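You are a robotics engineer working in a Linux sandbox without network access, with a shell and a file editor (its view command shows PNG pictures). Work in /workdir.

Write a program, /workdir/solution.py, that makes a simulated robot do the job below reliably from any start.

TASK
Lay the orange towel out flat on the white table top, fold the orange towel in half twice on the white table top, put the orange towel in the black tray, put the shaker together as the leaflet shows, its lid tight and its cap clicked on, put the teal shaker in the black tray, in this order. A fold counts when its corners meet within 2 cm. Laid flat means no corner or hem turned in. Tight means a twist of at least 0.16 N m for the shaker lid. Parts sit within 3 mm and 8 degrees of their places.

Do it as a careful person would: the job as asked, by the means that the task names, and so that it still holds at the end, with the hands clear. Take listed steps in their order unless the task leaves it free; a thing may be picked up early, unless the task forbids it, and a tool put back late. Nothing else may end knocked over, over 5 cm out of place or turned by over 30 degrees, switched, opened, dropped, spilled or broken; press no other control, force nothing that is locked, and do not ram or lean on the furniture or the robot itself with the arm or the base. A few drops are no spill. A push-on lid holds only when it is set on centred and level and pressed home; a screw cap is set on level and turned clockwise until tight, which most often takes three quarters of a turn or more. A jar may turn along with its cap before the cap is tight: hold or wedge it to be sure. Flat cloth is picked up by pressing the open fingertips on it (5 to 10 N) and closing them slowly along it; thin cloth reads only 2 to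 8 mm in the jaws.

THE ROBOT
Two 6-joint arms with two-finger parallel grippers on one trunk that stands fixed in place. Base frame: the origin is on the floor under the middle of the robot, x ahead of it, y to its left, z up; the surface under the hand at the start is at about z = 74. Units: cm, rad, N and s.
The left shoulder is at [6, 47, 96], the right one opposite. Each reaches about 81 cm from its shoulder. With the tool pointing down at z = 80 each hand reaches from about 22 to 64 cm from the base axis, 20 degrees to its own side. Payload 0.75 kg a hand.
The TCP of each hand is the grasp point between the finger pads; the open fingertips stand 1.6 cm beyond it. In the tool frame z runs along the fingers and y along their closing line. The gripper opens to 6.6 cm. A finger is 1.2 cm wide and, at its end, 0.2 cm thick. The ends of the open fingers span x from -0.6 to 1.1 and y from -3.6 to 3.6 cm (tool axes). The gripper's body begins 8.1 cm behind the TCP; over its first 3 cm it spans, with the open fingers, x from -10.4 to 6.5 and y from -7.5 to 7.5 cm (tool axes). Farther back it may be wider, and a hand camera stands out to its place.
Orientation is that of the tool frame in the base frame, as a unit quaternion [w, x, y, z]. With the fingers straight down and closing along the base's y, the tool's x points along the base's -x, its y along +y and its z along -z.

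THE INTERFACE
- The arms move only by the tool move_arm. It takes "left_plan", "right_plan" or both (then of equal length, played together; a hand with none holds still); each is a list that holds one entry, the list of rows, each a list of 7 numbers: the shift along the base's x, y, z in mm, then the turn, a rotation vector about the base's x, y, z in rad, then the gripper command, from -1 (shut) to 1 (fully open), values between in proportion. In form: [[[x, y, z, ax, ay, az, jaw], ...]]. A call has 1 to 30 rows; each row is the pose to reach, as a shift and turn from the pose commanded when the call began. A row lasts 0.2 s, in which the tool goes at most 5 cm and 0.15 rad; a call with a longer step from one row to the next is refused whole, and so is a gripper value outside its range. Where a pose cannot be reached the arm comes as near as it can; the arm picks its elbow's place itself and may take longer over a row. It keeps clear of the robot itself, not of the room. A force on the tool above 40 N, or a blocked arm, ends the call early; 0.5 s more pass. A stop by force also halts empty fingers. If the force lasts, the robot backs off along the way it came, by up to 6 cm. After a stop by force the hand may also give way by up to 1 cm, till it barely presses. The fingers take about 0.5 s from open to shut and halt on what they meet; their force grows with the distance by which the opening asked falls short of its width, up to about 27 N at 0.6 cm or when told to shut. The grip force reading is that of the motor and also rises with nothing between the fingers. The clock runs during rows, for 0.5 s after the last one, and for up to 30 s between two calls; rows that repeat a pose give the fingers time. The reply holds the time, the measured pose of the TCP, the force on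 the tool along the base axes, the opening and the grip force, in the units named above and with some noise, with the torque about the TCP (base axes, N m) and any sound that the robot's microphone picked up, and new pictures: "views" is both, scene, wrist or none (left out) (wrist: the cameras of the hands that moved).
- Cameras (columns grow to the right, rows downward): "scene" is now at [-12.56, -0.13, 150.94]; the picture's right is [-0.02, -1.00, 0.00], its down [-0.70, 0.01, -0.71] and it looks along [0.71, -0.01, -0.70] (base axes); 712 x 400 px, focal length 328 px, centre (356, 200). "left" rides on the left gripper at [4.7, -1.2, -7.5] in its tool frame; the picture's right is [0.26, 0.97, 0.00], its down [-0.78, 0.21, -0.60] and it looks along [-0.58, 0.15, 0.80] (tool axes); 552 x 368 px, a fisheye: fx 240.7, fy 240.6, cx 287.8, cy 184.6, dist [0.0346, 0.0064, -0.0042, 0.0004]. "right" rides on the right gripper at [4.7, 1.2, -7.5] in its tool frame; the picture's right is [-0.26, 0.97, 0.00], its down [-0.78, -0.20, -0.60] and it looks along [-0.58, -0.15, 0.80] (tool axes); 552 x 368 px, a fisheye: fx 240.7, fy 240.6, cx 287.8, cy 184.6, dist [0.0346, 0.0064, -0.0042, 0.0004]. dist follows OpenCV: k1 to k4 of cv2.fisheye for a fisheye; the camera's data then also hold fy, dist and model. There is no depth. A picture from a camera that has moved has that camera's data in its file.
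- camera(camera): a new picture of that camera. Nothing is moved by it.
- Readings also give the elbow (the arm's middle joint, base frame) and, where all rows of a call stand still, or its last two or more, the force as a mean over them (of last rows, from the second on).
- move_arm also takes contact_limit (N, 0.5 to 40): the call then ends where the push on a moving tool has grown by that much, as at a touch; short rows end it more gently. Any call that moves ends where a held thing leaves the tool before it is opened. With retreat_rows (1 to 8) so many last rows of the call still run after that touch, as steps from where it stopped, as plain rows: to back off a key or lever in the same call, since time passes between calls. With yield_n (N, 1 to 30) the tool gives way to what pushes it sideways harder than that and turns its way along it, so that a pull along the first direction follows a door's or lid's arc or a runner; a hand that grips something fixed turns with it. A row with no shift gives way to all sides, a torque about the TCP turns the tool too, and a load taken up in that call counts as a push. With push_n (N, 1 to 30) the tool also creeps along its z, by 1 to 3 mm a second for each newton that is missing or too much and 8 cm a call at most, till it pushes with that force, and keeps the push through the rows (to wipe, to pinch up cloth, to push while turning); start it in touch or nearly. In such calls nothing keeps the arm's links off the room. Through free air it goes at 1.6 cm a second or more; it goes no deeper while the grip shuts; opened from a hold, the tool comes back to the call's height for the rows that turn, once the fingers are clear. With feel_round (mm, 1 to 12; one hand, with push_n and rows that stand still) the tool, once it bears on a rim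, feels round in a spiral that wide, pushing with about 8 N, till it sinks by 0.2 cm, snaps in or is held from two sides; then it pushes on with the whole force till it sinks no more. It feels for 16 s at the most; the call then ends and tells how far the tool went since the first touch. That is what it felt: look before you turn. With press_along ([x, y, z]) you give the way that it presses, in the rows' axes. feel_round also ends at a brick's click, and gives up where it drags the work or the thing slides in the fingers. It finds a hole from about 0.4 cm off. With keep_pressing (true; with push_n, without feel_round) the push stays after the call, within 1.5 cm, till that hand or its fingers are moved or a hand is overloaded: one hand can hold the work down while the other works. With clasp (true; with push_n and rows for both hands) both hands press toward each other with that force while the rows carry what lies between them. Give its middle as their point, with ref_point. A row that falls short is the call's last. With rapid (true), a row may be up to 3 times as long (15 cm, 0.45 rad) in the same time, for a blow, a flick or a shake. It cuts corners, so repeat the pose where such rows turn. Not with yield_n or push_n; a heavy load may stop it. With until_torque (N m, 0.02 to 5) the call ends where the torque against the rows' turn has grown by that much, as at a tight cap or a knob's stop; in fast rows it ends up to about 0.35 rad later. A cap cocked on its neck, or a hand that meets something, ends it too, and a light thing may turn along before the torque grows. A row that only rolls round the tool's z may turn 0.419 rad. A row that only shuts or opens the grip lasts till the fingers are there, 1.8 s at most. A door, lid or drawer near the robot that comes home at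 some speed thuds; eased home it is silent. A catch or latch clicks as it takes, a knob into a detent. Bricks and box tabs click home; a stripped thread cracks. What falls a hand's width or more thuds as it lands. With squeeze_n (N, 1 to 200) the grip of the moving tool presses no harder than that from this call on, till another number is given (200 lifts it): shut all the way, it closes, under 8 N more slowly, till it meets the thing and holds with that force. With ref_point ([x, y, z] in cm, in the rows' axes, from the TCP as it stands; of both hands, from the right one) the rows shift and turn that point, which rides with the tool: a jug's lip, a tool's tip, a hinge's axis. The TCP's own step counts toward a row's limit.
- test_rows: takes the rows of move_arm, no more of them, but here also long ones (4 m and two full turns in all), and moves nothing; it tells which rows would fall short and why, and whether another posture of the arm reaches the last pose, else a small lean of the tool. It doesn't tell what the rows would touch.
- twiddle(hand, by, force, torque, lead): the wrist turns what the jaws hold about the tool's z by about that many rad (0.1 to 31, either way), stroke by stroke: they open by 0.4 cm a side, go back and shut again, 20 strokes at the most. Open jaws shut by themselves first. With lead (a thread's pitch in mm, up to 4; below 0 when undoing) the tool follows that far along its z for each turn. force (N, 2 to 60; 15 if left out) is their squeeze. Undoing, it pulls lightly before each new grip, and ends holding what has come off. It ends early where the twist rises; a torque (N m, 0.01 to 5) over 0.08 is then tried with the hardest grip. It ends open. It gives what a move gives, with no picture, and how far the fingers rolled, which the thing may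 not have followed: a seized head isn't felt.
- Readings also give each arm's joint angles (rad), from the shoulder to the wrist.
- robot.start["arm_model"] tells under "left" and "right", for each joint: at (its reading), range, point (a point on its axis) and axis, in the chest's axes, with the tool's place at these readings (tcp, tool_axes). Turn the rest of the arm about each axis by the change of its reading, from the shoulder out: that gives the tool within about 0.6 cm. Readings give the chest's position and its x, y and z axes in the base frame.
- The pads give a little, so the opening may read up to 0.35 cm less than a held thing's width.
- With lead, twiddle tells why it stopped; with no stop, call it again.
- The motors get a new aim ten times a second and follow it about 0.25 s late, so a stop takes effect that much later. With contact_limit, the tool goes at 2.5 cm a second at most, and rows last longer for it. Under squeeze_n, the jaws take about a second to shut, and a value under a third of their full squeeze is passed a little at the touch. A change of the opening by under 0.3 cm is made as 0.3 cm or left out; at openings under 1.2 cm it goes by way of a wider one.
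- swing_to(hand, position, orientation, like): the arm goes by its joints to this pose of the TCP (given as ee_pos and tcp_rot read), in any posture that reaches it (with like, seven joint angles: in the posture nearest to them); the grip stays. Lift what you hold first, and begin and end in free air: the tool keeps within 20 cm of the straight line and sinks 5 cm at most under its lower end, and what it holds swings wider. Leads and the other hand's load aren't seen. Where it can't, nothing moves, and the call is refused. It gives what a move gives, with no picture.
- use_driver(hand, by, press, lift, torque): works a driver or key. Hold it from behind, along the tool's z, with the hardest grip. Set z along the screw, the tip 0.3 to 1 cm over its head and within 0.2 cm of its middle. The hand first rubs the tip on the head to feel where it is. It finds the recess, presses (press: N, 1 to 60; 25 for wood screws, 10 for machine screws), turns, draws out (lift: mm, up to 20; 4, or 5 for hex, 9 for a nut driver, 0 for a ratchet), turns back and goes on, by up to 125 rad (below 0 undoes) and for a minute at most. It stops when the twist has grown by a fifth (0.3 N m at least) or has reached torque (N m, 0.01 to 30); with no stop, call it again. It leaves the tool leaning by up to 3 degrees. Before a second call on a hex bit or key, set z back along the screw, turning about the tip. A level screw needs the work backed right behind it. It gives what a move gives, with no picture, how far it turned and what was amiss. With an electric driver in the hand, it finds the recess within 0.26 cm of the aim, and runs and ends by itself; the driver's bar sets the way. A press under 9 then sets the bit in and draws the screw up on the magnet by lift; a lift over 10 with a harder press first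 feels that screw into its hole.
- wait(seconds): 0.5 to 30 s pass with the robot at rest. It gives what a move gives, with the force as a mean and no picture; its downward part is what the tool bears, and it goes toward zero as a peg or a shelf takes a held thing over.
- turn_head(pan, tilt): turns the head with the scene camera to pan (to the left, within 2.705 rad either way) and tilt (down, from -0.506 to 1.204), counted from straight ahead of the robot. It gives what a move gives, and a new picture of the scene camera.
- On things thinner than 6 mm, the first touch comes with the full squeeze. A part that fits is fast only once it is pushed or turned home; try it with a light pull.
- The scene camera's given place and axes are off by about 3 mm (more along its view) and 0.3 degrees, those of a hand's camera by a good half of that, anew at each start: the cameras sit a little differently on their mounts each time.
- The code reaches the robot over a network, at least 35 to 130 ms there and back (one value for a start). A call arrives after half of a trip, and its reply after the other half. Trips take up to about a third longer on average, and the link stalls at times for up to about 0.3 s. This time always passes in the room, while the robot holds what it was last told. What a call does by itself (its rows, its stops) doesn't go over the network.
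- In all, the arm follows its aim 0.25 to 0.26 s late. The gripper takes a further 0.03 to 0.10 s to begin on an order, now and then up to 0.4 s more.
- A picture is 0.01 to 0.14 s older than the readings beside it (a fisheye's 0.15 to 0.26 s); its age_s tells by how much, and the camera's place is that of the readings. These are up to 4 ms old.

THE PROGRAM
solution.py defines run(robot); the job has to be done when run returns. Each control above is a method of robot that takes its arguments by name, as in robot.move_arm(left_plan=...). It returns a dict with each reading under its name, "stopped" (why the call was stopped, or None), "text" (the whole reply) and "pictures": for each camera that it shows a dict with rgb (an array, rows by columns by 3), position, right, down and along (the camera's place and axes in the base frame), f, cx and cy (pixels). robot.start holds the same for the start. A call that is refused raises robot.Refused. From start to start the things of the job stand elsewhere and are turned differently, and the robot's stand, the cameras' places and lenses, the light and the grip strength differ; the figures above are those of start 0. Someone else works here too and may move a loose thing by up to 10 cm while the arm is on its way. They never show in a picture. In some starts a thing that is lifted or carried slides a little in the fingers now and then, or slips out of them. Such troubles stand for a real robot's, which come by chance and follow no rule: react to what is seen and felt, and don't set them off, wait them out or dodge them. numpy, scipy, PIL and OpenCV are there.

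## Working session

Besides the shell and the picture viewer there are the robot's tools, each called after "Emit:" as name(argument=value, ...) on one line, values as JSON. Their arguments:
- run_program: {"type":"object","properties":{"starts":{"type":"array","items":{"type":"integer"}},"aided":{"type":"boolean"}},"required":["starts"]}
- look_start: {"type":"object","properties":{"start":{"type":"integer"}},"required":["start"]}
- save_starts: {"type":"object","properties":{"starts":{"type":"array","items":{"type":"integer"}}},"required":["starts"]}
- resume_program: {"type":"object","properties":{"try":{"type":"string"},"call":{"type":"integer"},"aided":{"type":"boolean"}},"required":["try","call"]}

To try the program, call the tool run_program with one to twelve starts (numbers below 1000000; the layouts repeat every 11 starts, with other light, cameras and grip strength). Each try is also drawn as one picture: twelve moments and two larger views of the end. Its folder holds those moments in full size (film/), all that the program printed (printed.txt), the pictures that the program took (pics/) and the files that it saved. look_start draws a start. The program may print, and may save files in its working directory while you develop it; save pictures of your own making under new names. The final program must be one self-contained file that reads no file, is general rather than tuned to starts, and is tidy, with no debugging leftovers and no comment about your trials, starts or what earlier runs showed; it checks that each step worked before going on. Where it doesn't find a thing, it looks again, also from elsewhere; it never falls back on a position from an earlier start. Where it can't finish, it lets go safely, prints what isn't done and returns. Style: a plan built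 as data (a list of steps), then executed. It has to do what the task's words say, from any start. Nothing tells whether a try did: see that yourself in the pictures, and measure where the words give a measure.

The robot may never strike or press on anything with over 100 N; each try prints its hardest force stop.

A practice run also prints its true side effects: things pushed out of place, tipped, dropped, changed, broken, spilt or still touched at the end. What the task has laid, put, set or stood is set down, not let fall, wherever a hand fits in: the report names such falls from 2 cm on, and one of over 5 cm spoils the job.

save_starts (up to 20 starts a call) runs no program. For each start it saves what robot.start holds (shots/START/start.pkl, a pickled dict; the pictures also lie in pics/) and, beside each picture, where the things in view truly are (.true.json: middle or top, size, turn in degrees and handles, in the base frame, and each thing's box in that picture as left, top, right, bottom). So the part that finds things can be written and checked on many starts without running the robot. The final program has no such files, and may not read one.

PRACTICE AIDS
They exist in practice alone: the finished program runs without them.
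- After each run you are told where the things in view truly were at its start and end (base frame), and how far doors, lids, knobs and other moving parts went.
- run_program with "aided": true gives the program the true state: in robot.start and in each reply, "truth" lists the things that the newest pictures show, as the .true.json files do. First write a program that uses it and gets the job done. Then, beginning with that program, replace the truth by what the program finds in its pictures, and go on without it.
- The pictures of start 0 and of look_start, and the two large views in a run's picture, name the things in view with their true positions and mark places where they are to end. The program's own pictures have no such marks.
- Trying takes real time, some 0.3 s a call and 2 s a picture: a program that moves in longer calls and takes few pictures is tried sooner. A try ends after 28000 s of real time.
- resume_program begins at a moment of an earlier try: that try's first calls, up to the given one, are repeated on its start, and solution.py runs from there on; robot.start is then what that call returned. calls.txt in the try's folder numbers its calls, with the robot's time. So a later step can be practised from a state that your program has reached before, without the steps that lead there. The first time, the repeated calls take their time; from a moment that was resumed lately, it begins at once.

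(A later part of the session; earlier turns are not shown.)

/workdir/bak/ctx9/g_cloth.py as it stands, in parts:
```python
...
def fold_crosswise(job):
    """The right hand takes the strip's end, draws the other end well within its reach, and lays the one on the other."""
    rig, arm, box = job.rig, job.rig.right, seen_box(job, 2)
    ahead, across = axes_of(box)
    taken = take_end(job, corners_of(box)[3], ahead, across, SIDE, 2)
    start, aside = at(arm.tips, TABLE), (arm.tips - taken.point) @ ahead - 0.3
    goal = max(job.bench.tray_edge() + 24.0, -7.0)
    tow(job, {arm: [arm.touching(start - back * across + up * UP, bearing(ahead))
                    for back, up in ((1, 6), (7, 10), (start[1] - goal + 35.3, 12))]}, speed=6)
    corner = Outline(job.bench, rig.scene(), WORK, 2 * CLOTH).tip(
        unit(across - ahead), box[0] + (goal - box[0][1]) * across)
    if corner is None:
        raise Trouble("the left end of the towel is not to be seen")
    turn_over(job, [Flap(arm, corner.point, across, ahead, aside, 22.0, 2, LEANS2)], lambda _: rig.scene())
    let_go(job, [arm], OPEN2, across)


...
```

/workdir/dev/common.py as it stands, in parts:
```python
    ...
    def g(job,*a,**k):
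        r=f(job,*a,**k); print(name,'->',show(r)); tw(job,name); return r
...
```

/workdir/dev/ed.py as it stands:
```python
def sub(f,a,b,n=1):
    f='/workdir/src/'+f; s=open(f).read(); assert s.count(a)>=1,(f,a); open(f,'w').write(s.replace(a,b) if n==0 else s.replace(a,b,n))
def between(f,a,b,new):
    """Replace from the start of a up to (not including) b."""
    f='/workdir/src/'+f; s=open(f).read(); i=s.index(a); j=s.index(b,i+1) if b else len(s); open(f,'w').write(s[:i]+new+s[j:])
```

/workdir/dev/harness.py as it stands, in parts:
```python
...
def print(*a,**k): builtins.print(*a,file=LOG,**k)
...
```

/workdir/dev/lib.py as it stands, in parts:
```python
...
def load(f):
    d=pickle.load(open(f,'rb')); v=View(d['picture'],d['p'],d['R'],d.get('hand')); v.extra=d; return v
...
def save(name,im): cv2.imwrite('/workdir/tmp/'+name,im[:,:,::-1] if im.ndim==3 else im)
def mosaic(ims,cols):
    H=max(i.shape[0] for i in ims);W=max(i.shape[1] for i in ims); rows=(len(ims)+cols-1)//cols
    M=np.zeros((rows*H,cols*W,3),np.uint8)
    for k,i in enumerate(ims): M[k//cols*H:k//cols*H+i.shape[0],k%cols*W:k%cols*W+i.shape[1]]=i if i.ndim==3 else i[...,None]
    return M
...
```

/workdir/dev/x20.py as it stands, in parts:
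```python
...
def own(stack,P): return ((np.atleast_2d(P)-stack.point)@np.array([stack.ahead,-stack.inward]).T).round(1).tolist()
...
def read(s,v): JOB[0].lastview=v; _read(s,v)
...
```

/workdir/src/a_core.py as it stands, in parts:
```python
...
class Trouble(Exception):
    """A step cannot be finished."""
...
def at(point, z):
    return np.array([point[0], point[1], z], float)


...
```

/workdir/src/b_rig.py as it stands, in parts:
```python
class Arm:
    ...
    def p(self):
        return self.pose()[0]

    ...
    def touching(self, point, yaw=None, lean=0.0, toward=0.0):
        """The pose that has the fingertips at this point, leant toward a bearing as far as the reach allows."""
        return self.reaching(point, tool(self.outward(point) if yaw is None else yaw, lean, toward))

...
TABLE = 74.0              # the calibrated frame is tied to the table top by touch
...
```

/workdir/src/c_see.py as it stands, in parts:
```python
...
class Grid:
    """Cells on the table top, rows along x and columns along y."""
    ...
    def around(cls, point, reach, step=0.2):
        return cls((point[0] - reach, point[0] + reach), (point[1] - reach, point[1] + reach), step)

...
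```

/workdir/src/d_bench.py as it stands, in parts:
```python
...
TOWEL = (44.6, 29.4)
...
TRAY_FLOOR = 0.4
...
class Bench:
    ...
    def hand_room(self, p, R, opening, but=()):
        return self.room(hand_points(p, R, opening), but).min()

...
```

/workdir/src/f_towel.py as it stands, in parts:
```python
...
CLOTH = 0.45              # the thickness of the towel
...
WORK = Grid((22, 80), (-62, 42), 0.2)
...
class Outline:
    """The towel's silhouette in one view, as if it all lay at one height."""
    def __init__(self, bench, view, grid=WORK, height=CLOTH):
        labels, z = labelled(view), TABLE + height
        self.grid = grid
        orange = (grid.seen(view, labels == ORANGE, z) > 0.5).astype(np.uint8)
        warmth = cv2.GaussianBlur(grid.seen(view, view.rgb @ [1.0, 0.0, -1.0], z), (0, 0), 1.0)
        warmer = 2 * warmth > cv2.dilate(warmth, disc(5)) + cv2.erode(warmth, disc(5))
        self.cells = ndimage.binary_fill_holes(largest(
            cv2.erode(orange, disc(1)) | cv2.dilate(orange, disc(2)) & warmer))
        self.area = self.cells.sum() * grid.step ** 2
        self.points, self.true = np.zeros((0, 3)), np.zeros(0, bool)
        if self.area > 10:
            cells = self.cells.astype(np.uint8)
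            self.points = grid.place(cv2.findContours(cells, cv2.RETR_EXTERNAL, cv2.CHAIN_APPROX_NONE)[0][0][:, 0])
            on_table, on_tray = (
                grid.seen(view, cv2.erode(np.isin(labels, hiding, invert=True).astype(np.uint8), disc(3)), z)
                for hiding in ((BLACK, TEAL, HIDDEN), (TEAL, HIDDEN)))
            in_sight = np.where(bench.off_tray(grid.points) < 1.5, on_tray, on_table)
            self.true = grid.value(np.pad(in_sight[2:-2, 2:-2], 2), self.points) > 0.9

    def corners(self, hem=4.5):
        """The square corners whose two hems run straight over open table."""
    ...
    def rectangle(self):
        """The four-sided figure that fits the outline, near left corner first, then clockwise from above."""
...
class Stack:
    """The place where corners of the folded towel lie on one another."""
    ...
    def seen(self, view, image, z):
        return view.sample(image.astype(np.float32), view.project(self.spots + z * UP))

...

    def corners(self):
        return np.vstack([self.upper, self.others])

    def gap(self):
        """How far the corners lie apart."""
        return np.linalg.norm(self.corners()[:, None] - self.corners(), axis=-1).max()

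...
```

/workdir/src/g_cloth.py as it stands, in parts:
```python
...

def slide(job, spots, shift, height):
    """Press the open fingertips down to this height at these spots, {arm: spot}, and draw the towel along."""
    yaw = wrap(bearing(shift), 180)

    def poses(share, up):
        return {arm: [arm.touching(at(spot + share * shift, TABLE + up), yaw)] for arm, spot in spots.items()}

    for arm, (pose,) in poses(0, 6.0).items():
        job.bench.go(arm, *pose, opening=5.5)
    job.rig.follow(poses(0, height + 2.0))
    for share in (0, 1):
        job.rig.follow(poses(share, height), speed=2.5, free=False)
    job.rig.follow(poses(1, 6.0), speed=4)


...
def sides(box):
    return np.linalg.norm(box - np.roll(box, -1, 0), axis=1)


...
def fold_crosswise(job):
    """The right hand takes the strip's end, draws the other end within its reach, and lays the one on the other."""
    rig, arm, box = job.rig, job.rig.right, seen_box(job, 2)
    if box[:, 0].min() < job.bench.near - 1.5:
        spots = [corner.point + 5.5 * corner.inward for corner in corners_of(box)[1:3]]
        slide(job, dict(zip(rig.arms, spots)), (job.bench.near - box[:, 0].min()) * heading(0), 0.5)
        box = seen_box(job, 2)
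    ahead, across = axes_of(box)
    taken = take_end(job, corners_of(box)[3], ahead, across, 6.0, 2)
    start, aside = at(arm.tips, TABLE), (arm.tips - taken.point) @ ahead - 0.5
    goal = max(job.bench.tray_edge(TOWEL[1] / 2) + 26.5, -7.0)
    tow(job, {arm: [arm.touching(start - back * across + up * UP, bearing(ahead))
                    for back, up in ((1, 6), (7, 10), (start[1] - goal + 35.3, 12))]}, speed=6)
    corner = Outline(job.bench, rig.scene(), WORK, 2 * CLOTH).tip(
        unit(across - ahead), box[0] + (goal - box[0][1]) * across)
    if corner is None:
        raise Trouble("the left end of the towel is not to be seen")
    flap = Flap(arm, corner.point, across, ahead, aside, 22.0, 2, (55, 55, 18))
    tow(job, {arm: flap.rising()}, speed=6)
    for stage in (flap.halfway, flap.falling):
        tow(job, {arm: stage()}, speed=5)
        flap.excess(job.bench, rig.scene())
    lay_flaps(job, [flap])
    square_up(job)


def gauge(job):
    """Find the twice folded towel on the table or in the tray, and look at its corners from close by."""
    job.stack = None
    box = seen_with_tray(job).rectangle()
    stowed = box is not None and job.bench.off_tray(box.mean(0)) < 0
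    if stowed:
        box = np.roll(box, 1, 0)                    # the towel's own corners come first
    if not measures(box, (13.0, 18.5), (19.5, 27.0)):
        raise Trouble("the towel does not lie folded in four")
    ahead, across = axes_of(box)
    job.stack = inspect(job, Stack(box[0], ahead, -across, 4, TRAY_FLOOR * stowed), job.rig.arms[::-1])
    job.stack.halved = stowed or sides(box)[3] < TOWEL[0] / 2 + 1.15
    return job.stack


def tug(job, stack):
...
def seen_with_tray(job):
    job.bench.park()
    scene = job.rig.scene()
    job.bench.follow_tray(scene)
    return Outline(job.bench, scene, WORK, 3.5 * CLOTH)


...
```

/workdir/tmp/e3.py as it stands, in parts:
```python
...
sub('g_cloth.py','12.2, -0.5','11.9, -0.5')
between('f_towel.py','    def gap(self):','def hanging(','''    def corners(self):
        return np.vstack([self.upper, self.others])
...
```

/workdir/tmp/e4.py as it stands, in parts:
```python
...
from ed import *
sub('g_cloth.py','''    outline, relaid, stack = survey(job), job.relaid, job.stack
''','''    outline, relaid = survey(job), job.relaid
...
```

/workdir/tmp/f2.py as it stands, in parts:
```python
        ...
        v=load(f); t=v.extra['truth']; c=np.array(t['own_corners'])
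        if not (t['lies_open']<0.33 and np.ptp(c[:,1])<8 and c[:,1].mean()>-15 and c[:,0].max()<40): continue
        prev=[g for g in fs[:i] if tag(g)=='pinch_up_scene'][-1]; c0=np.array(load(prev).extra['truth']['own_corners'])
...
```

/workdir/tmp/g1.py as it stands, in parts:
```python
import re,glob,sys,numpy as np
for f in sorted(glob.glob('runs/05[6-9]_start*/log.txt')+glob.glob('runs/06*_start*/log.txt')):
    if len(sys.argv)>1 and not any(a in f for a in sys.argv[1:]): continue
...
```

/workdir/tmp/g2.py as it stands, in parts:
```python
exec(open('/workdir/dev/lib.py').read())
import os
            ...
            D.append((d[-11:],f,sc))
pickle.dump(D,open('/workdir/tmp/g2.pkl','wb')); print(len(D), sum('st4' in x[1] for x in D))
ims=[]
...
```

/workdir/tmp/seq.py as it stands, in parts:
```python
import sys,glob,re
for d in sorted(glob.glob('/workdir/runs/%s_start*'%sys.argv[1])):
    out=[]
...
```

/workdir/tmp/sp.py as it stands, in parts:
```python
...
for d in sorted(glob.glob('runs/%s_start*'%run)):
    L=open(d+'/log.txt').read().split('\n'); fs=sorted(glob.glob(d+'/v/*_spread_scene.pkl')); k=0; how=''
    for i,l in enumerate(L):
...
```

View /workdir/tmp/g2.png

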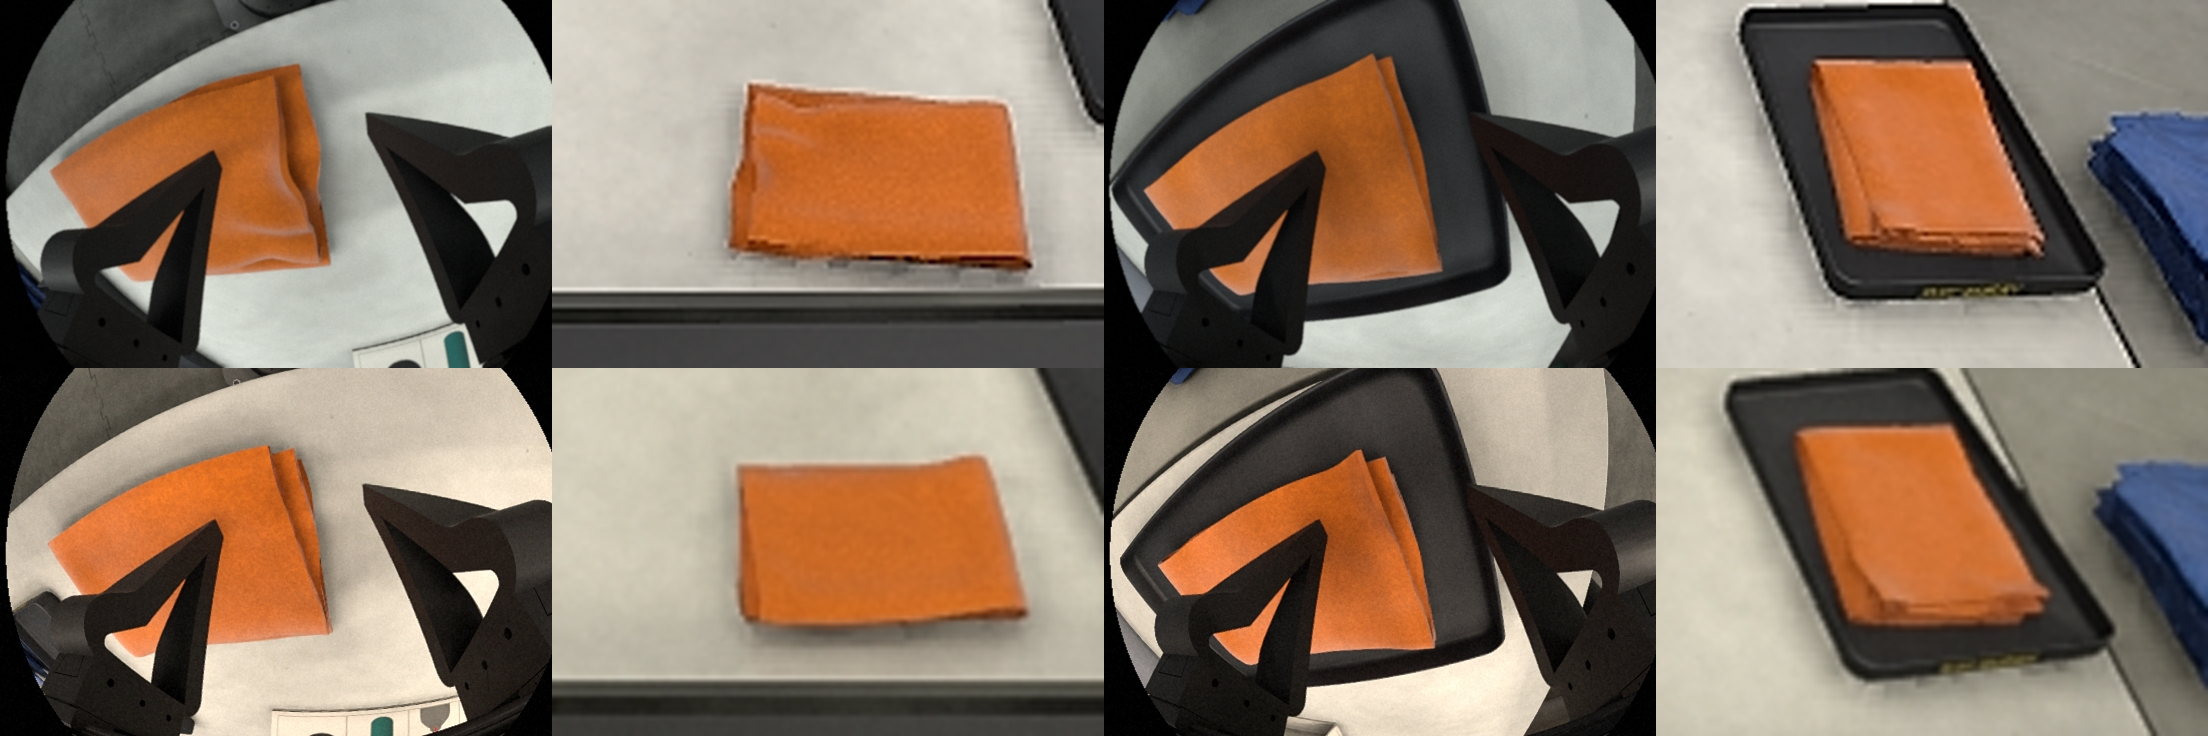

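```bash
cd /workdir; cat > tmp/g3.py <<'E'
exec(open('/workdir/dev/lib.py').read())
D=pickle.load(open('/workdir/tmp/g2.pkl','rb'))
class B:
    def off_tray(s,p): return np.full(p.shape[:-1],-5.0)
rows=[]
for name,f,sc in D:
    if 'st4' not in f: continue
    v=load(f); s=load(sc); pt,ah,inw,n,fl=v.extra['stack']; c=v.extra['corners']
    st=Stack(pt,ah,inw,n,fl); st.read(v)
    P=(c-pt)@np.array([ah,inw]).T; seen=(st.corners()-pt)@ah
    def edge(z,sign):
        o=Outline(B(),s,Grid.around(pt+7*ah+8*inw,20,0.1),fl+z); own=(o.points-pt)@np.array([ah,inw]).T
        e=own[:,1].min(); 
        side=own[(own[:,0]>7)==(sign>0)]
        side=side[(side[:,1]>P[:,1].min()+2.0)&(side[:,1]<P[:,1].min()+6)]
        return np.median(side[:,0]) if len(side) else np.nan
    far=edge(0.5 if fl else 2.0,1); near=edge(2.0 if fl else 0.5,-1)
    rows.append((fl>0,name,far,near,seen.min(),P[:,0]))
for T in (True,False):
    print('tray' if T else 'table')
    R=[r for r in rows if r[0]==T]
    for _,name,far,near,smin,a in R:
        print(name,'far-AB %.2f  far-max(AB,CD) %.2f | near-min %.2f seen-min %.2f | depth %.2f  hid %.1f  |A-B| %.1f'%(far-a[:2].mean(),far-max(a[:2].mean(),a[2:].mean()),near-a.min(),smin-a.min(),far-near,a[:2].max()-a.min(),abs(a[0]-a[1])))
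    X=np.array([(far-max(a[:2].mean(),a[2:].mean()),far-a[:2].mean(),near-a.min(),smin-a.min()) for _,name,far,near,smin,a in R]); print(np.nanmean(X,0),np.nanstd(X,0))
E
python3 tmp/g3.py
```

```text
tray
057_start39 far-AB 14.81  far-max(AB,CD) 14.81 | near-min -0.57 seen-min 0.06 | depth 16.21  hid 0.9  |A-B| 0.1
058_start46 far-AB 15.05  far-max(AB,CD) 15.05 | near-min 1.14 seen-min 0.18 | depth 16.10  hid 2.7  |A-B| 1.1
058_start46 far-AB 14.95  far-max(AB,CD) 14.95 | near-min 1.02 seen-min 0.16 | depth 16.26  hid 2.8  |A-B| 1.0
058_start47 far-AB 14.28  far-max(AB,CD) 14.28 | near-min -0.47 seen-min 0.38 | depth 15.63  hid 1.4  |A-B| 1.0
058_start48 far-AB 15.00  far-max(AB,CD) 15.00 | near-min -0.29 seen-min -0.08 | depth 16.08  hid 0.9  |A-B| 0.2
058_start48 far-AB 14.90  far-max(AB,CD) 14.63 | near-min -0.23 seen-min 0.18 | depth 15.15  hid 0.0  |A-B| 0.0
058_start49 far-AB 15.11  far-max(AB,CD) 15.11 | near-min -0.73 seen-min -0.32 | depth 17.52  hid 1.7  |A-B| 0.1
058_start49 far-AB 15.11  far-max(AB,CD) 15.11 | near-min -0.19 seen-min -0.19 | depth 17.30  hid 2.1  |A-B| 0.2
058_start50 far-AB 15.78  far-max(AB,CD) 15.78 | near-min 0.04 seen-min 0.56 | depth 16.16  hid 0.5  |A-B| 0.1
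058_start50 far-AB 15.72  far-max(AB,CD) 15.72 | near-min 0.23 seen-min 0.58 | depth 15.95  hid 0.5  |A-B| 0.1
058_start51 far-AB 15.00  far-max(AB,CD) 15.00 | near-min -0.57 seen-min 0.18 | depth 15.75  hid 0.3  |A-B| 0.3
058_start52 far-AB 15.09  far-max(AB,CD) 15.09 | near-min -0.58 seen-min 0.08 | depth 16.00  hid 0.5  |A-B| 0.3
058_start53 far-AB 14.99  far-max(AB,CD) 14.02 | near-min -0.03 seen-min -0.15 | depth 15.21  hid 0.4  |A-B| 0.4
058_start53 far-AB 15.01  far-max(AB,CD) 14.20 | near-min -0.50 seen-min -0.21 | depth 15.71  hid 0.4  |A-B| 0.4
058_start54 far-AB 14.83  far-max(AB,CD) 14.83 | near-min -0.24 seen-min -0.06 | depth 15.46  hid 0.5  |A-B| 0.2
058_start54 far-AB 15.05  far-max(AB,CD) 15.05 | near-min 0.07 seen-min -0.07 | depth 15.14  hid 0.3  |A-B| 0.3
058_start56 far-AB 14.32  far-max(AB,CD) 14.32 | near-min -0.43 seen-min -0.08 | depth 15.44  hid 1.0  |A-B| 0.7
058_start57 far-AB 15.24  far-max(AB,CD) 15.24 | near-min -0.37 seen-min 0.38 | depth 15.87  hid 0.3  |A-B| 0.2
058_start57 far-AB 15.04  far-max(AB,CD) 15.04 | near-min -0.14 seen-min 0.53 | depth 15.65  hid 0.6  |A-B| 0.3
[14.91 15.01 -0.15  0.11] [0.45 0.35 0.49 0.27]
table
056_start35 far-AB 13.46  far-max(AB,CD) 13.37 | near-min 0.36 seen-min 0.16 | depth 13.71  hid 1.2  |A-B| 1.2
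056_start35 far-AB 13.68  far-max(AB,CD) 13.68 | near-min 0.26 seen-min 0.18 | depth 14.03  hid 1.1  |A-B| 1.0
056_start36 far-AB 13.70  far-max(AB,CD) 13.17 | near-min 0.12 seen-min 0.51 | depth 13.88  hid 0.6  |A-B| 0.6
056_start38 far-AB 14.52  far-max(AB,CD) 13.27 | near-min 0.17 seen-min -0.12 | depth 14.40  hid 0.1  |A-B| 0.1
056_start38 far-AB 13.69  far-max(AB,CD) 13.67 | near-min 0.06 seen-min -0.17 | depth 13.93  hid 0.3  |A-B| 0.0
056_start38 far-AB 14.02  far-max(AB,CD) 13.93 | near-min -0.20 seen-min -0.29 | depth 14.27  hid 0.1  |A-B| 0.1
056_start40 far-AB 13.62  far-max(AB,CD) 13.03 | near-min -0.21 seen-min -0.02 | depth 13.94  hid 0.2  |A-B| 0.2
056_start40 far-AB 13.03  far-max(AB,CD) 13.03 | near-min -0.47 seen-min -0.27 | depth 14.07  hid 0.8  |A-B| 0.5
056_start41 far-AB 13.46  far-max(AB,CD) 12.36 | near-min -0.44 seen-min -0.15 | depth 13.95  hid 0.1  |A-B| 0.1
056_start43 far-AB 14.60  far-max(AB,CD) 13.77 | near-min 0.42 seen-min 0.20 | depth 14.63  hid 0.9  |A-B| 0.9
056_start43 far-AB 14.33  far-max(AB,CD) 14.28 | near-min 0.17 seen-min 0.38 | depth 14.61  hid 0.9  |A-B| 0.9
056_start44 far-AB 13.99  far-max(AB,CD) 13.21 | near-min -0.24 seen-min 0.03 | depth 14.38  hid 0.3  |A-B| 0.3
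056_start44 far-AB 13.85  far-max(AB,CD) 13.26 | near-min -0.18 seen-min 0.08 | depth 14.18  hid 0.3  |A-B| 0.3
056_start45 far-AB 14.99  far-max(AB,CD) 13.56 | near-min 0.29 seen-min -0.09 | depth 14.96  hid 0.5  |A-B| 0.5
056_start45 far-AB 14.53  far-max(AB,CD) 14.03 | near-min 0.26 seen-min -0.04 | depth 14.47  hid 0.4  |A-B| 0.4
057_start39 far-AB 13.21  far-max(AB,CD) 13.21 | near-min 0.04 seen-min -0.03 | depth 14.03  hid 1.2  |A-B| 0.7
057_start39 far-AB 13.22  far-max(AB,CD) 13.22 | near-min 0.01 seen-min -0.02 | depth 14.07  hid 1.2  |A-B| 0.7
057_start39 far-AB 13.22  far-max(AB,CD) 13.22 | near-min 0.32 seen-min 0.11 | depth 13.94  hid 1.3  |A-B| 0.5
057_start39 far-AB 12.92  far-max(AB,CD) 12.92 | near-min 0.43 seen-min 0.11 | depth 13.53  hid 1.3  |A-B| 0.4
058_start46 far-AB 13.90  far-max(AB,CD) 13.90 | near-min 0.35 seen-min 0.05 | depth 14.46  hid 1.6  |A-B| 1.5
058_start47 far-AB 14.25  far-max(AB,CD) 14.25 | near-min 0.90 seen-min 0.82 | depth 14.10  hid 1.4  |A-B| 1.3
058_start47 far-AB 14.16  far-max(AB,CD) 14.16 | near-min 1.18 seen-min 0.92 | depth 14.03  hid 1.7  |A-B| 1.3
058_start48 far-AB 14.82  far-max(AB,CD) 13.51 | near-min 0.22 seen-min 0.05 | depth 14.83  hid 0.5  |A-B| 0.5
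058_start48 far-AB 14.90  far-max(AB,CD) 14.70 | near-min 0.13 seen-min 0.06 | depth 14.99  hid 0.4  |A-B| 0.4
058_start49 far-AB 13.07  far-max(AB,CD) 13.07 | near-min -0.10 seen-min -0.29 | depth 14.26  hid 1.2  |A-B| 0.3
058_start50 far-AB 14.25  far-max(AB,CD) 13.10 | near-min 0.19 seen-min -0.29 | depth 14.07  hid 0.0  |A-B| 0.0
058_start50 far-AB 13.86  far-max(AB,CD) 13.35 | near-min 0.25 seen-min -0.17 | depth 13.61  hid 0.0  |A-B| 0.0
058_start51 far-AB 12.86  far-max(AB,CD) 12.42 | near-min -0.79 seen-min -0.31 | depth 13.90  hid 0.5  |A-B| 0.5
058_start51 far-AB 13.80  far-max(AB,CD) 12.67 | near-min -0.54 seen-min -0.36 | depth 14.51  hid 0.3  |A-B| 0.3
058_start51 far-AB 13.27  far-max(AB,CD) 13.04 | near-min -0.72 seen-min -0.39 | depth 14.20  hid 0.4  |A-B| 0.4
058_start52 far-AB 13.27  far-max(AB,CD) 13.27 | near-min -0.23 seen-min -0.16 | depth 13.94  hid 0.8  |A-B| 0.7
058_start52 far-AB 13.63  far-max(AB,CD) 13.63 | near-min -0.13 seen-min -0.10 | depth 14.06  hid 0.6  |A-B| 0.6
058_start53 far-AB 14.92  far-max(AB,CD) 13.35 | near-min 0.28 seen-min 0.06 | depth 14.92  hid 0.6  |A-B| 0.6
058_start53 far-AB 15.01  far-max(AB,CD) 14.26 | near-min 0.43 seen-min 0.01 | depth 14.88  hid 0.6  |A-B| 0.6
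058_start54 far-AB 13.59  far-max(AB,CD) 12.84 | near-min -0.14 seen-min 0.21 | depth 13.82  hid 0.2  |A-B| 0.2
058_start54 far-AB 14.02  far-max(AB,CD) 14.02 | near-min 0.18 seen-min 0.07 | depth 13.99  hid 0.2  |A-B| 0.1
058_start56 far-AB 13.58  far-max(AB,CD) 13.43 | near-min -0.67 seen-min -0.58 | depth 14.70  hid 0.9  |A-B| 0.9
058_start57 far-AB 13.64  far-max(AB,CD) 13.35 | near-min -0.03 seen-min 0.20 | depth 13.74  hid 0.1  |A-B| 0.1
058_start57 far-AB 13.72  far-max(AB,CD) 13.58 | near-min 0.08 seen-min 0.20 | depth 13.73  hid 0.2  |A-B| 0.2
[13.44 13.86  0.05  0.01] [0.51 0.59 0.4  0.29]
```

```bash
cd /workdir; cat > tmp/g4.py <<'E'
exec(open('/workdir/dev/lib.py').read())
D=pickle.load(open('/workdir/tmp/g2.pkl','rb'))
class B:
    def off_tray(s,p): return np.full(p.shape[:-1],5.0)
out=[]
for name,f,sc in D:
    if 'st2' not in f: continue
    v=load(f); s=load(sc); pt,ah,inw,n,fl=v.extra['stack']; c=v.extra['corners']
    st=Stack(pt,ah,inw,n,fl)
    try: st.read(v)
    except Trouble: continue
    P=(c-pt)@np.array([ah,inw]).T; S=(st.corners()-pt)@np.array([ah,inw]).T
    box=Outline(B(),s,WORK,2*CLOTH).rectangle(); left=inw[1]<0
    d=sides(box)[0 if left else 2]
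    out.append((left,P[1,0]-P[0,0],name,P[1,1]-P[0,1],S[0,0]-S[:,0].min(),np.ptp(S[:,1]),st.gap(),d))
for o in sorted(out): print('L' if o[0] else 'R',o[2],'true ahead %.1f in %.1f | seen ahead %.1f in %.1f gap %.1f depth %.2f'%(o[1],*o[3:]))
E
python3 tmp/g4.py
```

```text
R 058_start52 true ahead -1.3 in 1.6 | seen ahead 0.1 in 1.5 gap 2.0 depth 15.00
R 058_start47 true ahead -1.0 in 1.4 | seen ahead 0.0 in 1.4 gap 1.8 depth 14.69
R 058_start50 true ahead -0.9 in 1.0 | seen ahead 0.1 in 1.0 gap 1.4 depth 14.53
R 056_start44 true ahead -0.9 in 0.5 | seen ahead 0.1 in 0.4 gap 1.0 depth 14.64
R 058_start56 true ahead -0.8 in 1.1 | seen ahead 0.2 in 1.0 gap 1.3 depth 14.53
R 058_start57 true ahead -0.8 in 0.9 | seen ahead 0.4 in 1.0 gap 1.3 depth 14.29
R 056_start35 true ahead -0.7 in 1.9 | seen ahead 0.0 in 2.0 gap 2.2 depth 14.64
R 057_start39 true ahead -0.7 in 1.8 | seen ahead 0.2 in 1.8 gap 1.9 depth 14.28
R 058_start54 true ahead -0.6 in 1.1 | seen ahead 0.1 in 1.2 gap 1.4 depth 14.43
R 058_start48 true ahead -0.4 in 1.8 | seen ahead 0.4 in 1.7 gap 1.8 depth 14.46
R 057_start39 true ahead -0.4 in 1.5 | seen ahead 0.0 in 1.7 gap 1.8 depth 14.38
R 056_start38 true ahead -0.4 in 1.4 | seen ahead 0.3 in 1.4 gap 1.4 depth 14.36
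R 058_start52 true ahead -0.4 in 1.1 | seen ahead 0.2 in 1.2 gap 1.3 depth 14.27
R 056_start41 true ahead -0.3 in 1.5 | seen ahead 0.9 in 1.6 gap 1.7 depth 14.34
R 058_start46 true ahead -0.3 in 1.5 | seen ahead 0.3 in 1.7 gap 1.8 depth 14.17
R 056_start35 true ahead -0.3 in 1.3 | seen ahead 0.2 in 1.3 gap 1.4 depth 14.38
R 056_start40 true ahead -0.3 in 1.3 | seen ahead 0.1 in 1.4 gap 1.5 depth 14.06
R 056_start36 true ahead -0.2 in 1.2 | seen ahead 0.2 in 1.2 gap 1.3 depth 14.31
R 056_start43 true ahead -0.2 in 1.1 | seen ahead 0.0 in 0.8 gap 0.8 depth 14.42
R 056_start38 true ahead -0.2 in 1.3 | seen ahead 0.1 in 1.2 gap 1.2 depth 14.59
R 058_start55 true ahead -0.1 in 1.2 | seen ahead 0.3 in 1.0 gap 1.0 depth 14.60
R 058_start55 true ahead -0.1 in 1.2 | seen ahead 0.3 in 1.0 gap 1.0 depth 14.60
R 058_start55 true ahead -0.1 in 1.2 | seen ahead 0.3 in 0.9 gap 1.0 depth 14.59
R 058_start55 true ahead -0.1 in 1.2 | seen ahead 0.3 in 1.0 gap 1.1 depth 14.59
R 058_start55 true ahead -0.1 in 1.2 | seen ahead 0.3 in 1.0 gap 1.0 depth 14.60
R 058_start55 true ahead -0.1 in 1.2 | seen ahead 0.4 in 0.9 gap 1.0 depth 14.61
R 058_start55 true ahead -0.1 in 1.2 | seen ahead 0.3 in 1.0 gap 1.0 depth 14.60
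R 058_start51 true ahead 0.1 in 0.8 | seen ahead 0.3 in 0.8 gap 0.9 depth 14.09
R 056_start45 true ahead 0.1 in 1.4 | seen ahead 0.2 in 0.8 gap 0.9 depth 14.42
R 058_start49 true ahead 0.2 in 1.0 | seen ahead 0.2 in 1.0 gap 1.0 depth 14.05
R 058_start53 true ahead 0.8 in -1.2 | seen ahead 0.1 in 1.1 gap 1.4 depth 14.53
R 056_start40 true ahead 1.0 in 0.5 | seen ahead 1.0 in 0.6 gap 1.1 depth 14.56
L 056_start35 true ahead -1.4 in 0.3 | seen ahead 0.3 in 0.5 gap 0.6 depth 14.59
L 058_start47 true ahead -1.1 in -0.3 | seen ahead 0.3 in 0.5 gap 0.6 depth 13.97
L 058_start53 true ahead -0.5 in -0.9 | seen ahead 0.1 in 0.0 gap 0.1 depth 13.93
L 056_start40 true ahead -0.3 in -0.0 | seen ahead 0.1 in 0.1 gap 0.1 depth 14.04
L 056_start38 true ahead -0.2 in -0.5 | seen ahead 0.0 in 0.0 gap 0.0 depth 13.55
L 058_start54 true ahead -0.2 in -0.7 | seen ahead 0.0 in 0.1 gap 0.2 depth 13.96
L 056_start41 true ahead -0.1 in -0.2 | seen ahead 0.0 in 0.3 gap 0.3 depth 14.16
L 058_start50 true ahead -0.1 in -0.3 | seen ahead 0.1 in 0.0 gap 0.1 depth 14.05
L 058_start57 true ahead -0.1 in -0.7 | seen ahead 0.0 in 0.1 gap 0.2 depth 14.03
L 058_start55 true ahead 0.0 in -0.4 | seen ahead 0.0 in 0.1 gap 0.1 depth 14.36
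L 058_start55 true ahead 0.0 in -0.4 | seen ahead 0.1 in 0.0 gap 0.1 depth 14.35
L 058_start55 true ahead 0.0 in -0.4 | seen ahead 0.1 in 0.1 gap 0.1 depth 14.36
L 058_start55 true ahead 0.0 in -0.4 | seen ahead 0.1 in 0.0 gap 0.1 depth 14.36
L 058_start55 true ahead 0.0 in -0.4 | seen ahead 0.1 in 0.0 gap 0.1 depth 14.35
L 058_start55 true ahead 0.0 in -0.4 | seen ahead 0.1 in 0.1 gap 0.2 depth 14.35
L 058_start55 true ahead 0.0 in -0.4 | seen ahead 0.1 in 0.1 gap 0.1 depth 14.35
L 056_start38 true ahead 0.1 in -0.8 | seen ahead 0.3 in 0.8 gap 0.8 depth 14.25
L 058_start49 true ahead 0.2 in -0.4 | seen ahead 0.1 in 0.1 gap 0.1 depth 13.86
L 057_start39 true ahead 0.2 in -1.1 | seen ahead 0.4 in 1.3 gap 1.4 depth 14.04
L 056_start35 true ahead 0.3 in -1.1 | seen ahead 0.7 in 1.1 gap 1.3 depth 13.83
L 056_start44 true ahead 0.3 in -0.1 | seen ahead 0.3 in 0.2 gap 0.4 depth 14.26
L 058_start52 true ahead 0.4 in -1.0 | seen ahead 0.6 in 0.8 gap 1.0 depth 13.74
L 056_start45 true ahead 0.4 in -0.5 | seen ahead 0.4 in 0.6 gap 0.8 depth 14.05
L 058_start48 true ahead 0.4 in -0.9 | seen ahead 0.6 in 0.8 gap 1.0 depth 14.17
L 056_start40 true ahead 0.5 in -1.3 | seen ahead 0.8 in 1.3 gap 1.5 depth 13.90
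L 058_start51 true ahead 0.7 in -0.3 | seen ahead 0.8 in 0.8 gap 1.2 depth 14.22
L 057_start39 true ahead 0.8 in -1.2 | seen ahead 1.0 in 1.1 gap 1.5 depth 14.20
L 056_start43 true ahead 0.8 in -0.3 | seen ahead 0.9 in 0.4 gap 1.0 depth 15.08
L 058_start52 true ahead 0.8 in -0.9 | seen ahead 0.6 in 0.9 gap 1.3 depth 14.17
L 056_start36 true ahead 0.9 in -1.3 | seen ahead 1.2 in 1.3 gap 1.8 depth 14.25
L 058_start46 true ahead 1.4 in -1.1 | seen ahead 1.4 in 1.0 gap 1.8 depth 14.59
L 058_start56 true ahead 1.8 in -0.4 | seen ahead 0.1 in 0.1 gap 0.1 depth 14.94
```

```bash
cd /workdir; cat > tmp/g5.py <<'E'
exec(open('/workdir/dev/lib.py').read())
import sys,re
ims=[]
for d in sorted(glob.glob('/workdir/runs/%s_start*'%sys.argv[1])):
    oks=re.findall(r'^CHECK spread (\w+) c(\d+)',open(d+'/log.txt').read(),re.M)
    for f,(ok,c) in zip(sorted(glob.glob(d+'/v/*_spread_scene.pkl')),oks):
        v=load(f); g=Grid((24,72),(-36,32),0.27)
        im=np.dstack([g.seen(v,v.rgb[...,k].astype(np.float32),TABLE+.4) for k in range(3)]).astype(np.uint8)
        im=np.ascontiguousarray(im[::-1,::-1] if im.shape[0]<im.shape[1] else im.transpose(1,0,2)[::-1,::-1])
        cv2.putText(im,'%s c%s %s %.2f'%(d[-2:],c,ok[0],v.extra['truth']['lies_open']),(2,14),0,.5,(0,0,255),1); ims.append(im)
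save('g5.png',mosaic(ims,7)); print(len(ims))
E
python3 tmp/g5.py 058
```

```text
43
```

View /workdir/tmp/g5.png

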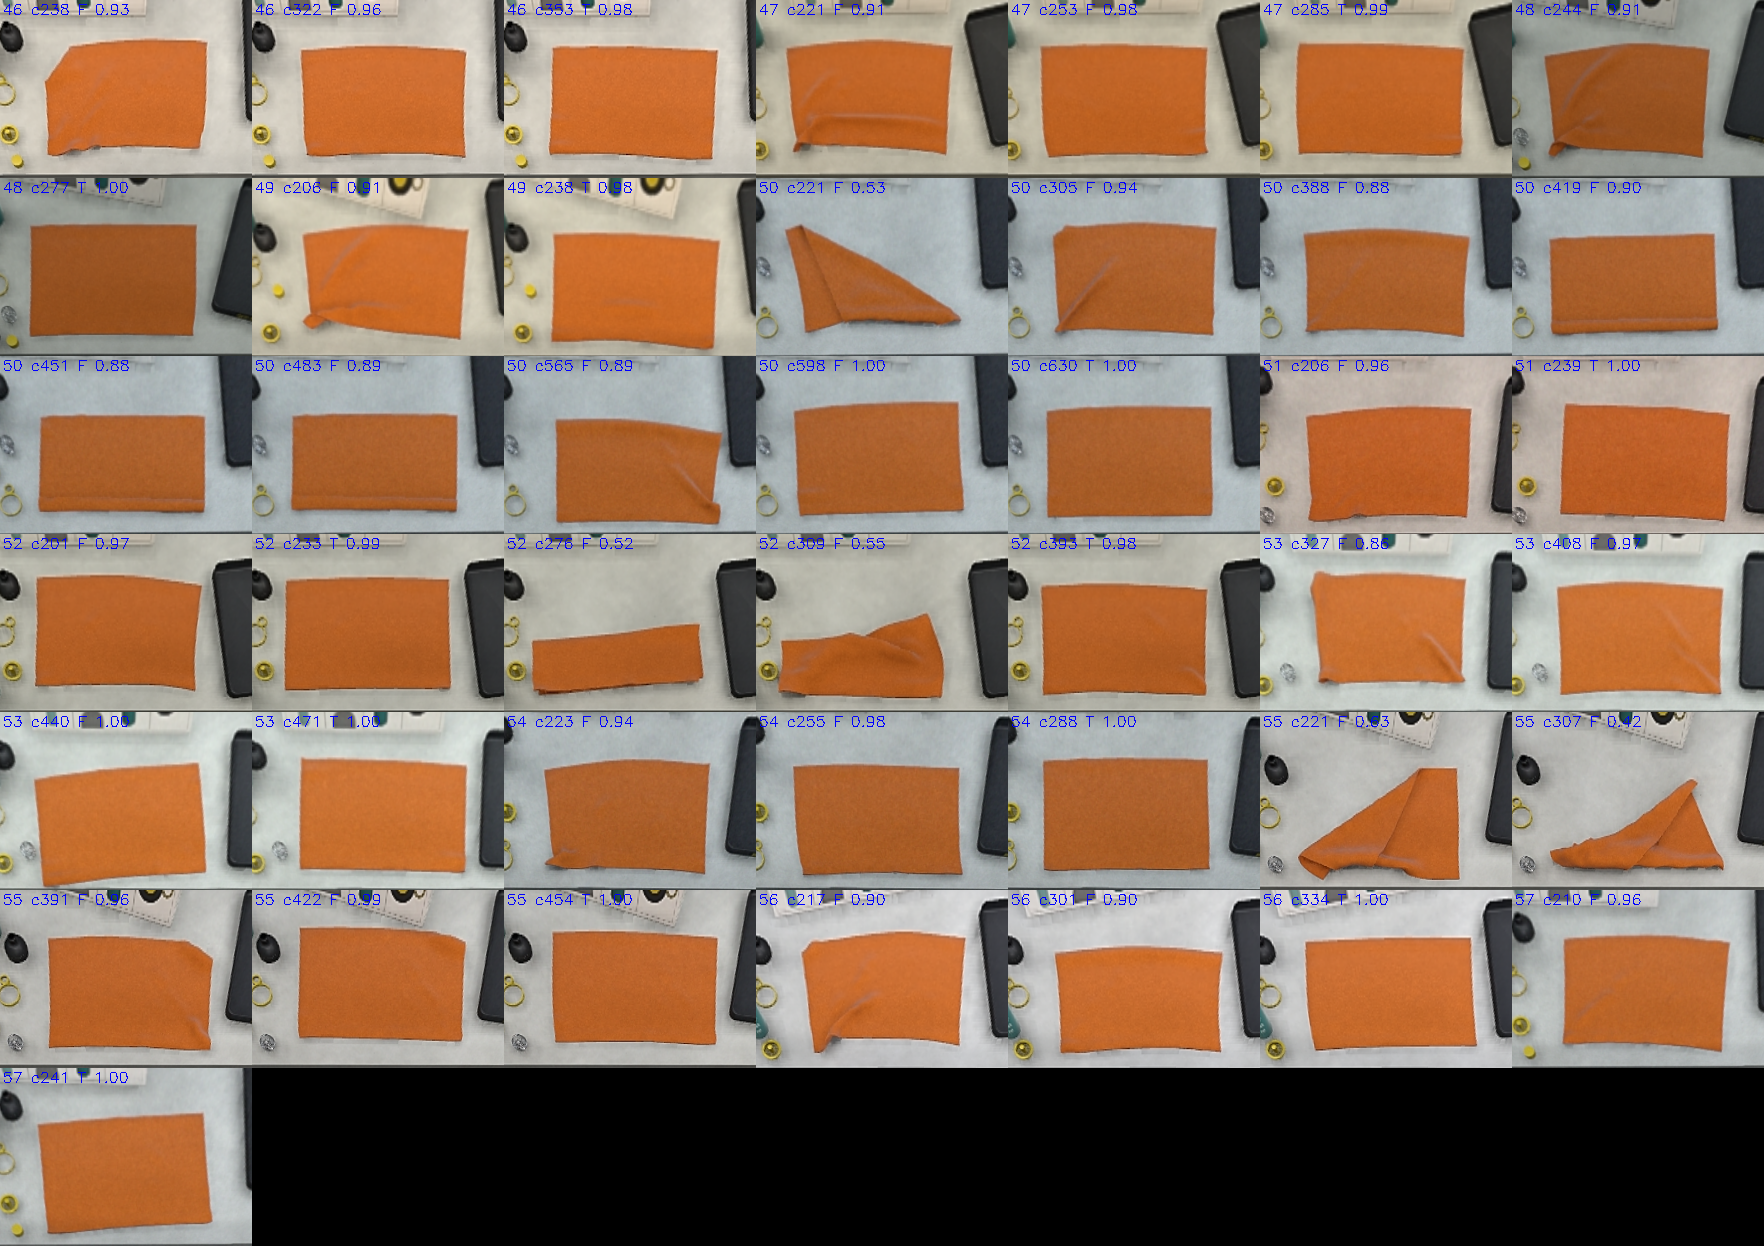

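```bash
cd /workdir; grep -H "slipped" runs/0[45]*/log.txt | cut -c1-120 | sort | uniq -c | head -30; grep -H "heard: .*thud" runs/05[3-8]*/log.txt | awk -F: '{print $1}' | uniq -c | awk '$1>1'; grep -n "def turn" -A8 src/a_core.py; grep -n "^def wrap" -A4 src/a_core.py;  grep -n "^def tool" -A6 src/a_core.py
```

```text
      1 runs/046_start18/log.txt:trouble: the towel slipped from the fingers
      1 runs/048_start24/log.txt:trouble: the towel slipped from the fingers
      1 runs/048_start27/log.txt:trouble: the towel slipped from the fingers
      1 runs/048_start29/log.txt:trouble: the towel slipped from the fingers
      2 runs/048_start30/log.txt:trouble: the towel slipped from the fingers
      1 runs/053_start27/log.txt:trouble: the ring slipped from the fingers
      1 runs/053_start31/log.txt:trouble: the towel slipped from the fingers
      1 runs/056_start37/log.txt:trouble: the towel slipped from the fingers
      1 runs/056_start38/log.txt:trouble: the ring slipped from the fingers
      1 runs/056_start39/log.txt:trouble: the towel slipped from the fingers
      1 runs/056_start42/log.txt:trouble: the bottle slipped from the fingers
      1 runs/056_start43/log.txt:trouble: the towel slipped from the fingers
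      2 runs/053_start25/log.txt
      2 runs/053_start31/log.txt
47:def turn(axis, degrees):
48-    return expm(unit(axis) * np.radians(degrees))
49-
50-
51-def heading(degrees):
52-    return np.array([np.cos(np.radians(degrees)), np.sin(np.radians(degrees)), 0.0])
53-
54-
55-def bearing(v):
59:def wrap(degrees, period=360.0):
60-    return (degrees + period / 2) % period - period / 2
61-
62-
63-def at(point, z):
67:def tool(yaw=0.0, lean=0.0, toward=None):
68-    """Fingers down, hand camera looking along `yaw`, fingertips leant toward a bearing."""
69-    side = heading((yaw if toward is None else toward) - 90)
70-    return turn(side, lean) @ turn(UP, yaw) @ FINGERS_DOWN
71-
72-
73-# ---------------------------------------------------------------- cameras
```

```bash
cd /workdir; for r in 056_start38 056_start42 053_start27; do echo "== $r"; grep -B3 -A3 -E "(ring|bottle) slipped" runs/$r/log.txt | cut -c1-190; n=$(grep -B3 -E "(ring|bottle) slipped" runs/$r/log.txt | grep -oE "\[[0-9]+\] move" | tail -1 | tr -dc 0-9); [ -n "$n" ] && grep -E "^($((n-2))|$((n-1))|$n) " runs/$r/trace.txt | cut -c1-110; done; for r in 053_start25 053_start31; do grep -B1 -A2 "heard: .*thud" runs/$r/log.txt | cut -c1-150; done; grep -n "^def unit" -A4 src/a_core.py
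```

```text
== 056_start38
== checkpoint calibrate call 61 t 133.5 real 132
done: find the table, the tray and the parts
   [87] move_arm STOPPED: stopped in row 11 (left hand): the held thing left the tool; the commanded pose is now the measured one
trouble: the ring slipped from the fingers
>> make_room c142 shaker [60.3 33.9] z74.0 y-70 t0 L [60.26 33.98 93.43] 6.59 R [ 25.22 -55.21 104.14] F [-18.4, 4.3, -4.4]
CHECK make_room True c142 t263
== checkpoint make_room call 142 t 263.0 real 257
85 move_arm t171.1 l tips [49.63 19.18 74.47] z [ 0.18 -0.12 -0.98] o 5.95 F [-5.3, 2.8, 5.6] r tips [ 24.95 -
86 move_arm t172.3 l tips [49.69 19.12 76.14] z [ 0.18 -0.12 -0.98] o 5.95 F [6.1, -4.3, -4.6] r tips [ 25.   
87 move_arm t175.6 l tips [46.07 30.82 80.26] z [ 0.18 -0.13 -0.98] o 0.00 F [-2.4, 0.4, 0.2] r tips [ 25.   -
== 056_start42
== checkpoint calibrate call 61 t 134.7 real 135
done: find the table, the tray and the parts
   [134] move_arm STOPPED: stopped in row 5 (left hand): the held thing left the tool; the commanded pose is now the measured one
trouble: the bottle slipped from the fingers
>> make_room c167 shaker [53.  34.6] z74.0 y-90 t0 L [53.75 34.37 92.86] 6.58 R [ 25.21 -54.87 104.82] F [0.4, 0.6, -4.9]
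CHECK make_room True c167 t304
== checkpoint make_room call 167 t 304.2 real 276
132 move_arm t249.1 l tips [50.69 18.02 87.06] z [ 0. -0. -1.] o 5.02 F [-6.3, 4.6, 2.4] r tips [ 24.99 -54.87
133 move_arm t250.3 l tips [50.7  18.07 87.99] z [-0.    0.01 -1.  ] o 5.02 F [1.2, 0.4, -5.5] r tips [ 24.99 
134 move_arm t252.4 l tips [50.67 18.04 93.05] z [ 0.  0. -1.] o 0.00 F [8.1, -5.8, 1.8] r tips [ 24.99 -54.87
== 053_start27
VARIANT 16.0
   [18] move_arm STOPPED: stopped in row 11 (left hand): the held thing left the tool; the commanded pose is now the measured one
trouble: the ring slipped from the fingers
>> make_room c71 shaker [60.1 34.5] z74.0 y-70 t0 L [59.72 34.43 92.18] 6.6 R [ 25.25 -55.13 103.9 ] F [-0.2, -0.1, -4.9]
CHECK make_room True c71 t112
== checkpoint make_room call 71 t 112.5 real 154
16 move_arm t24.1 l tips [49.58 18.93 74.52] z [ 0.18 -0.12 -0.98] o 5.93 F [-9.7, 5.6, 5.5] r tips [ 24.94 -5
17 move_arm t25.3 l tips [49.7  18.87 76.15] z [ 0.19 -0.12 -0.98] o 5.93 F [2.1, -2.2, -5.3] r tips [ 24.94 -
18 move_arm t28.6 l tips [45.92 30.84 80.17] z [ 0.18 -0.13 -0.97] o 0.00 F [-1.6, 0.2, 0.2] r tips [ 24.98 -5
     short 0.16149820095215262
   [209] move_arm: heard: thud
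   floor 0.027 0.079
>> ball c213 shaker [35.8  8.6] z74.0 y-50 t0 | ball [36.   8.5] z74.4 y-95 t0 L [39.05 11.34 92.52] 6.08 R [36.36  9.02 81.4 ] F [6.6, -6.8, -1.1]
--
>> stretch c442 [[46.4, -26.9, 107.1], [47.3, 10.6, 84.5], [45.7, 28.2, 106.5], [46.8, -9.5, 83.1]] 0.2 107.1 open 0.35 0.57
   [447] move_arm: heard: thud
   tips [ 56.75 -17.48  76.6 ] lean 2
>> before_open c449 [[55.6, -19.2, 78.2], [35.2, 10.1, 76.3], [47.6, 28.0, 88.4], [35.5, -9.1, 74.4]] 0.53 88.4 open 0.35 0.57
     short -0.02219991923831799
   [210] move_arm: heard: thud
   floor 0.021 0.089
>> ball c214 shaker [36.1  4.8] z74.0 y-57 t0 | ball [35.4  5.1] z73.7 y-102 t24 L [38.81  7.23 92.44] 6.12 R [36.16  4.84 81.21] F [3.6, -5.0, -0.5]
--
>> stretch c660 [[47.2, 4.5, 81.0], [46.3, -30.0, 106.0], [46.4, -6.4, 89.9], [50.7, 26.0, 99.7]] 0.14 106.6 open 0.24 0.34
   [665] move_arm: heard: thud
   tips [56.46 15.79 76.53] lean 3
>> before_open c667 [[52.9, -1.2, 74.3], [48.4, -30.1, 88.2], [38.4, -9.0, 74.3], [56.6, 16.1, 74.4]] 0.33 88.2 open 0.24 0.34
30:def unit(v):
31-    v = np.asarray(v, float)
32-    return v / np.maximum(np.linalg.norm(v, axis=-1, keepdims=True), 1e-12)
33-
34-
```

```bash
cd /workdir; mkdir -p bak/ctx14a && cp src/*.py bak/ctx14a/; cat > tmp/e1.py <<'E'
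import sys; sys.path.insert(0,'/workdir/dev')
from ed import *
# hidden corners
sub('f_towel.py','''        self.grid = grid
        orange =''','''        self.view, self.grid = view, grid
        orange =''')
sub('f_towel.py','''    def corners(self):
        return np.vstack([self.upper, self.others])
''','''    def infer_lower(self, outline):
        """The lower half's corners may lie hidden; they are half the towel's width from its fold in this outline."""
        half = TOWEL[1] / 2 * self.ahead
        fold = outline.edge(self.point + half + 4 * self.inward, self.ahead)
        if fold is not None:
            self.others = np.vstack([self.others,
                                     at(fold - half, 0.0) - ((fold - self.corners()) @ self.inward).max() * self.inward])

    def corners(self):
        return np.vstack([self.upper, self.others])
''')
sub('g_cloth.py','''    box = seen_with_tray(job).rectangle()
    stowed =''','''    outline = seen_with_tray(job)
    box = outline.rectangle()
    stowed =''')
sub('g_cloth.py','''    job.stack.halved = stowed or sides(box)[3] < TOWEL[0] / 2 + 1.15
''','''    job.stack.halved = stowed or sides(box)[3] < TOWEL[0] / 2 + 1.15
    if stowed:                                      # there the first fold faces the head
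        job.stack.infer_lower(Outline(job.bench, outline.view, WORK, TRAY_FLOOR + CLOTH))
''')
sub('g_cloth.py','(arm.tips - taken.point) @ ahead - 0.5','(arm.tips - taken.point) @ ahead - 0.3')
# slide clear of the tray
between('g_cloth.py','def slide(job','    for arm, (pose,) in poses(0, 6.0)','''def slide(job, spots, shift, height, yaw=0.0):
    """Press the open fingertips down to this height at these spots, {arm: spot}, and draw the towel along."""
    def poses(share, up):
        return {arm: [arm.touching(at(spot + share * shift, TABLE + up), yaw)] for arm, spot in spots.items()}

    if any(job.bench.hand_room(*pose, 5.5) < 0.5 for share in (0, 1) for pose, in poses(share, height).values()):
        raise Trouble("there is no room to slide the towel")
''')
E
cat dev/ed.py
```

```text
def sub(f,a,b,n=1):
    f='/workdir/src/'+f; s=open(f).read(); assert s.count(a)>=1,(f,a); open(f,'w').write(s.replace(a,b) if n==0 else s.replace(a,b,n))
def between(f,a,b,new):
    """Replace from the start of a up to (not including) b."""
    f='/workdir/src/'+f; s=open(f).read(); i=s.index(a); j=s.index(b,i+1) if b else len(s); open(f,'w').write(s[:i]+new+s[j:])
```

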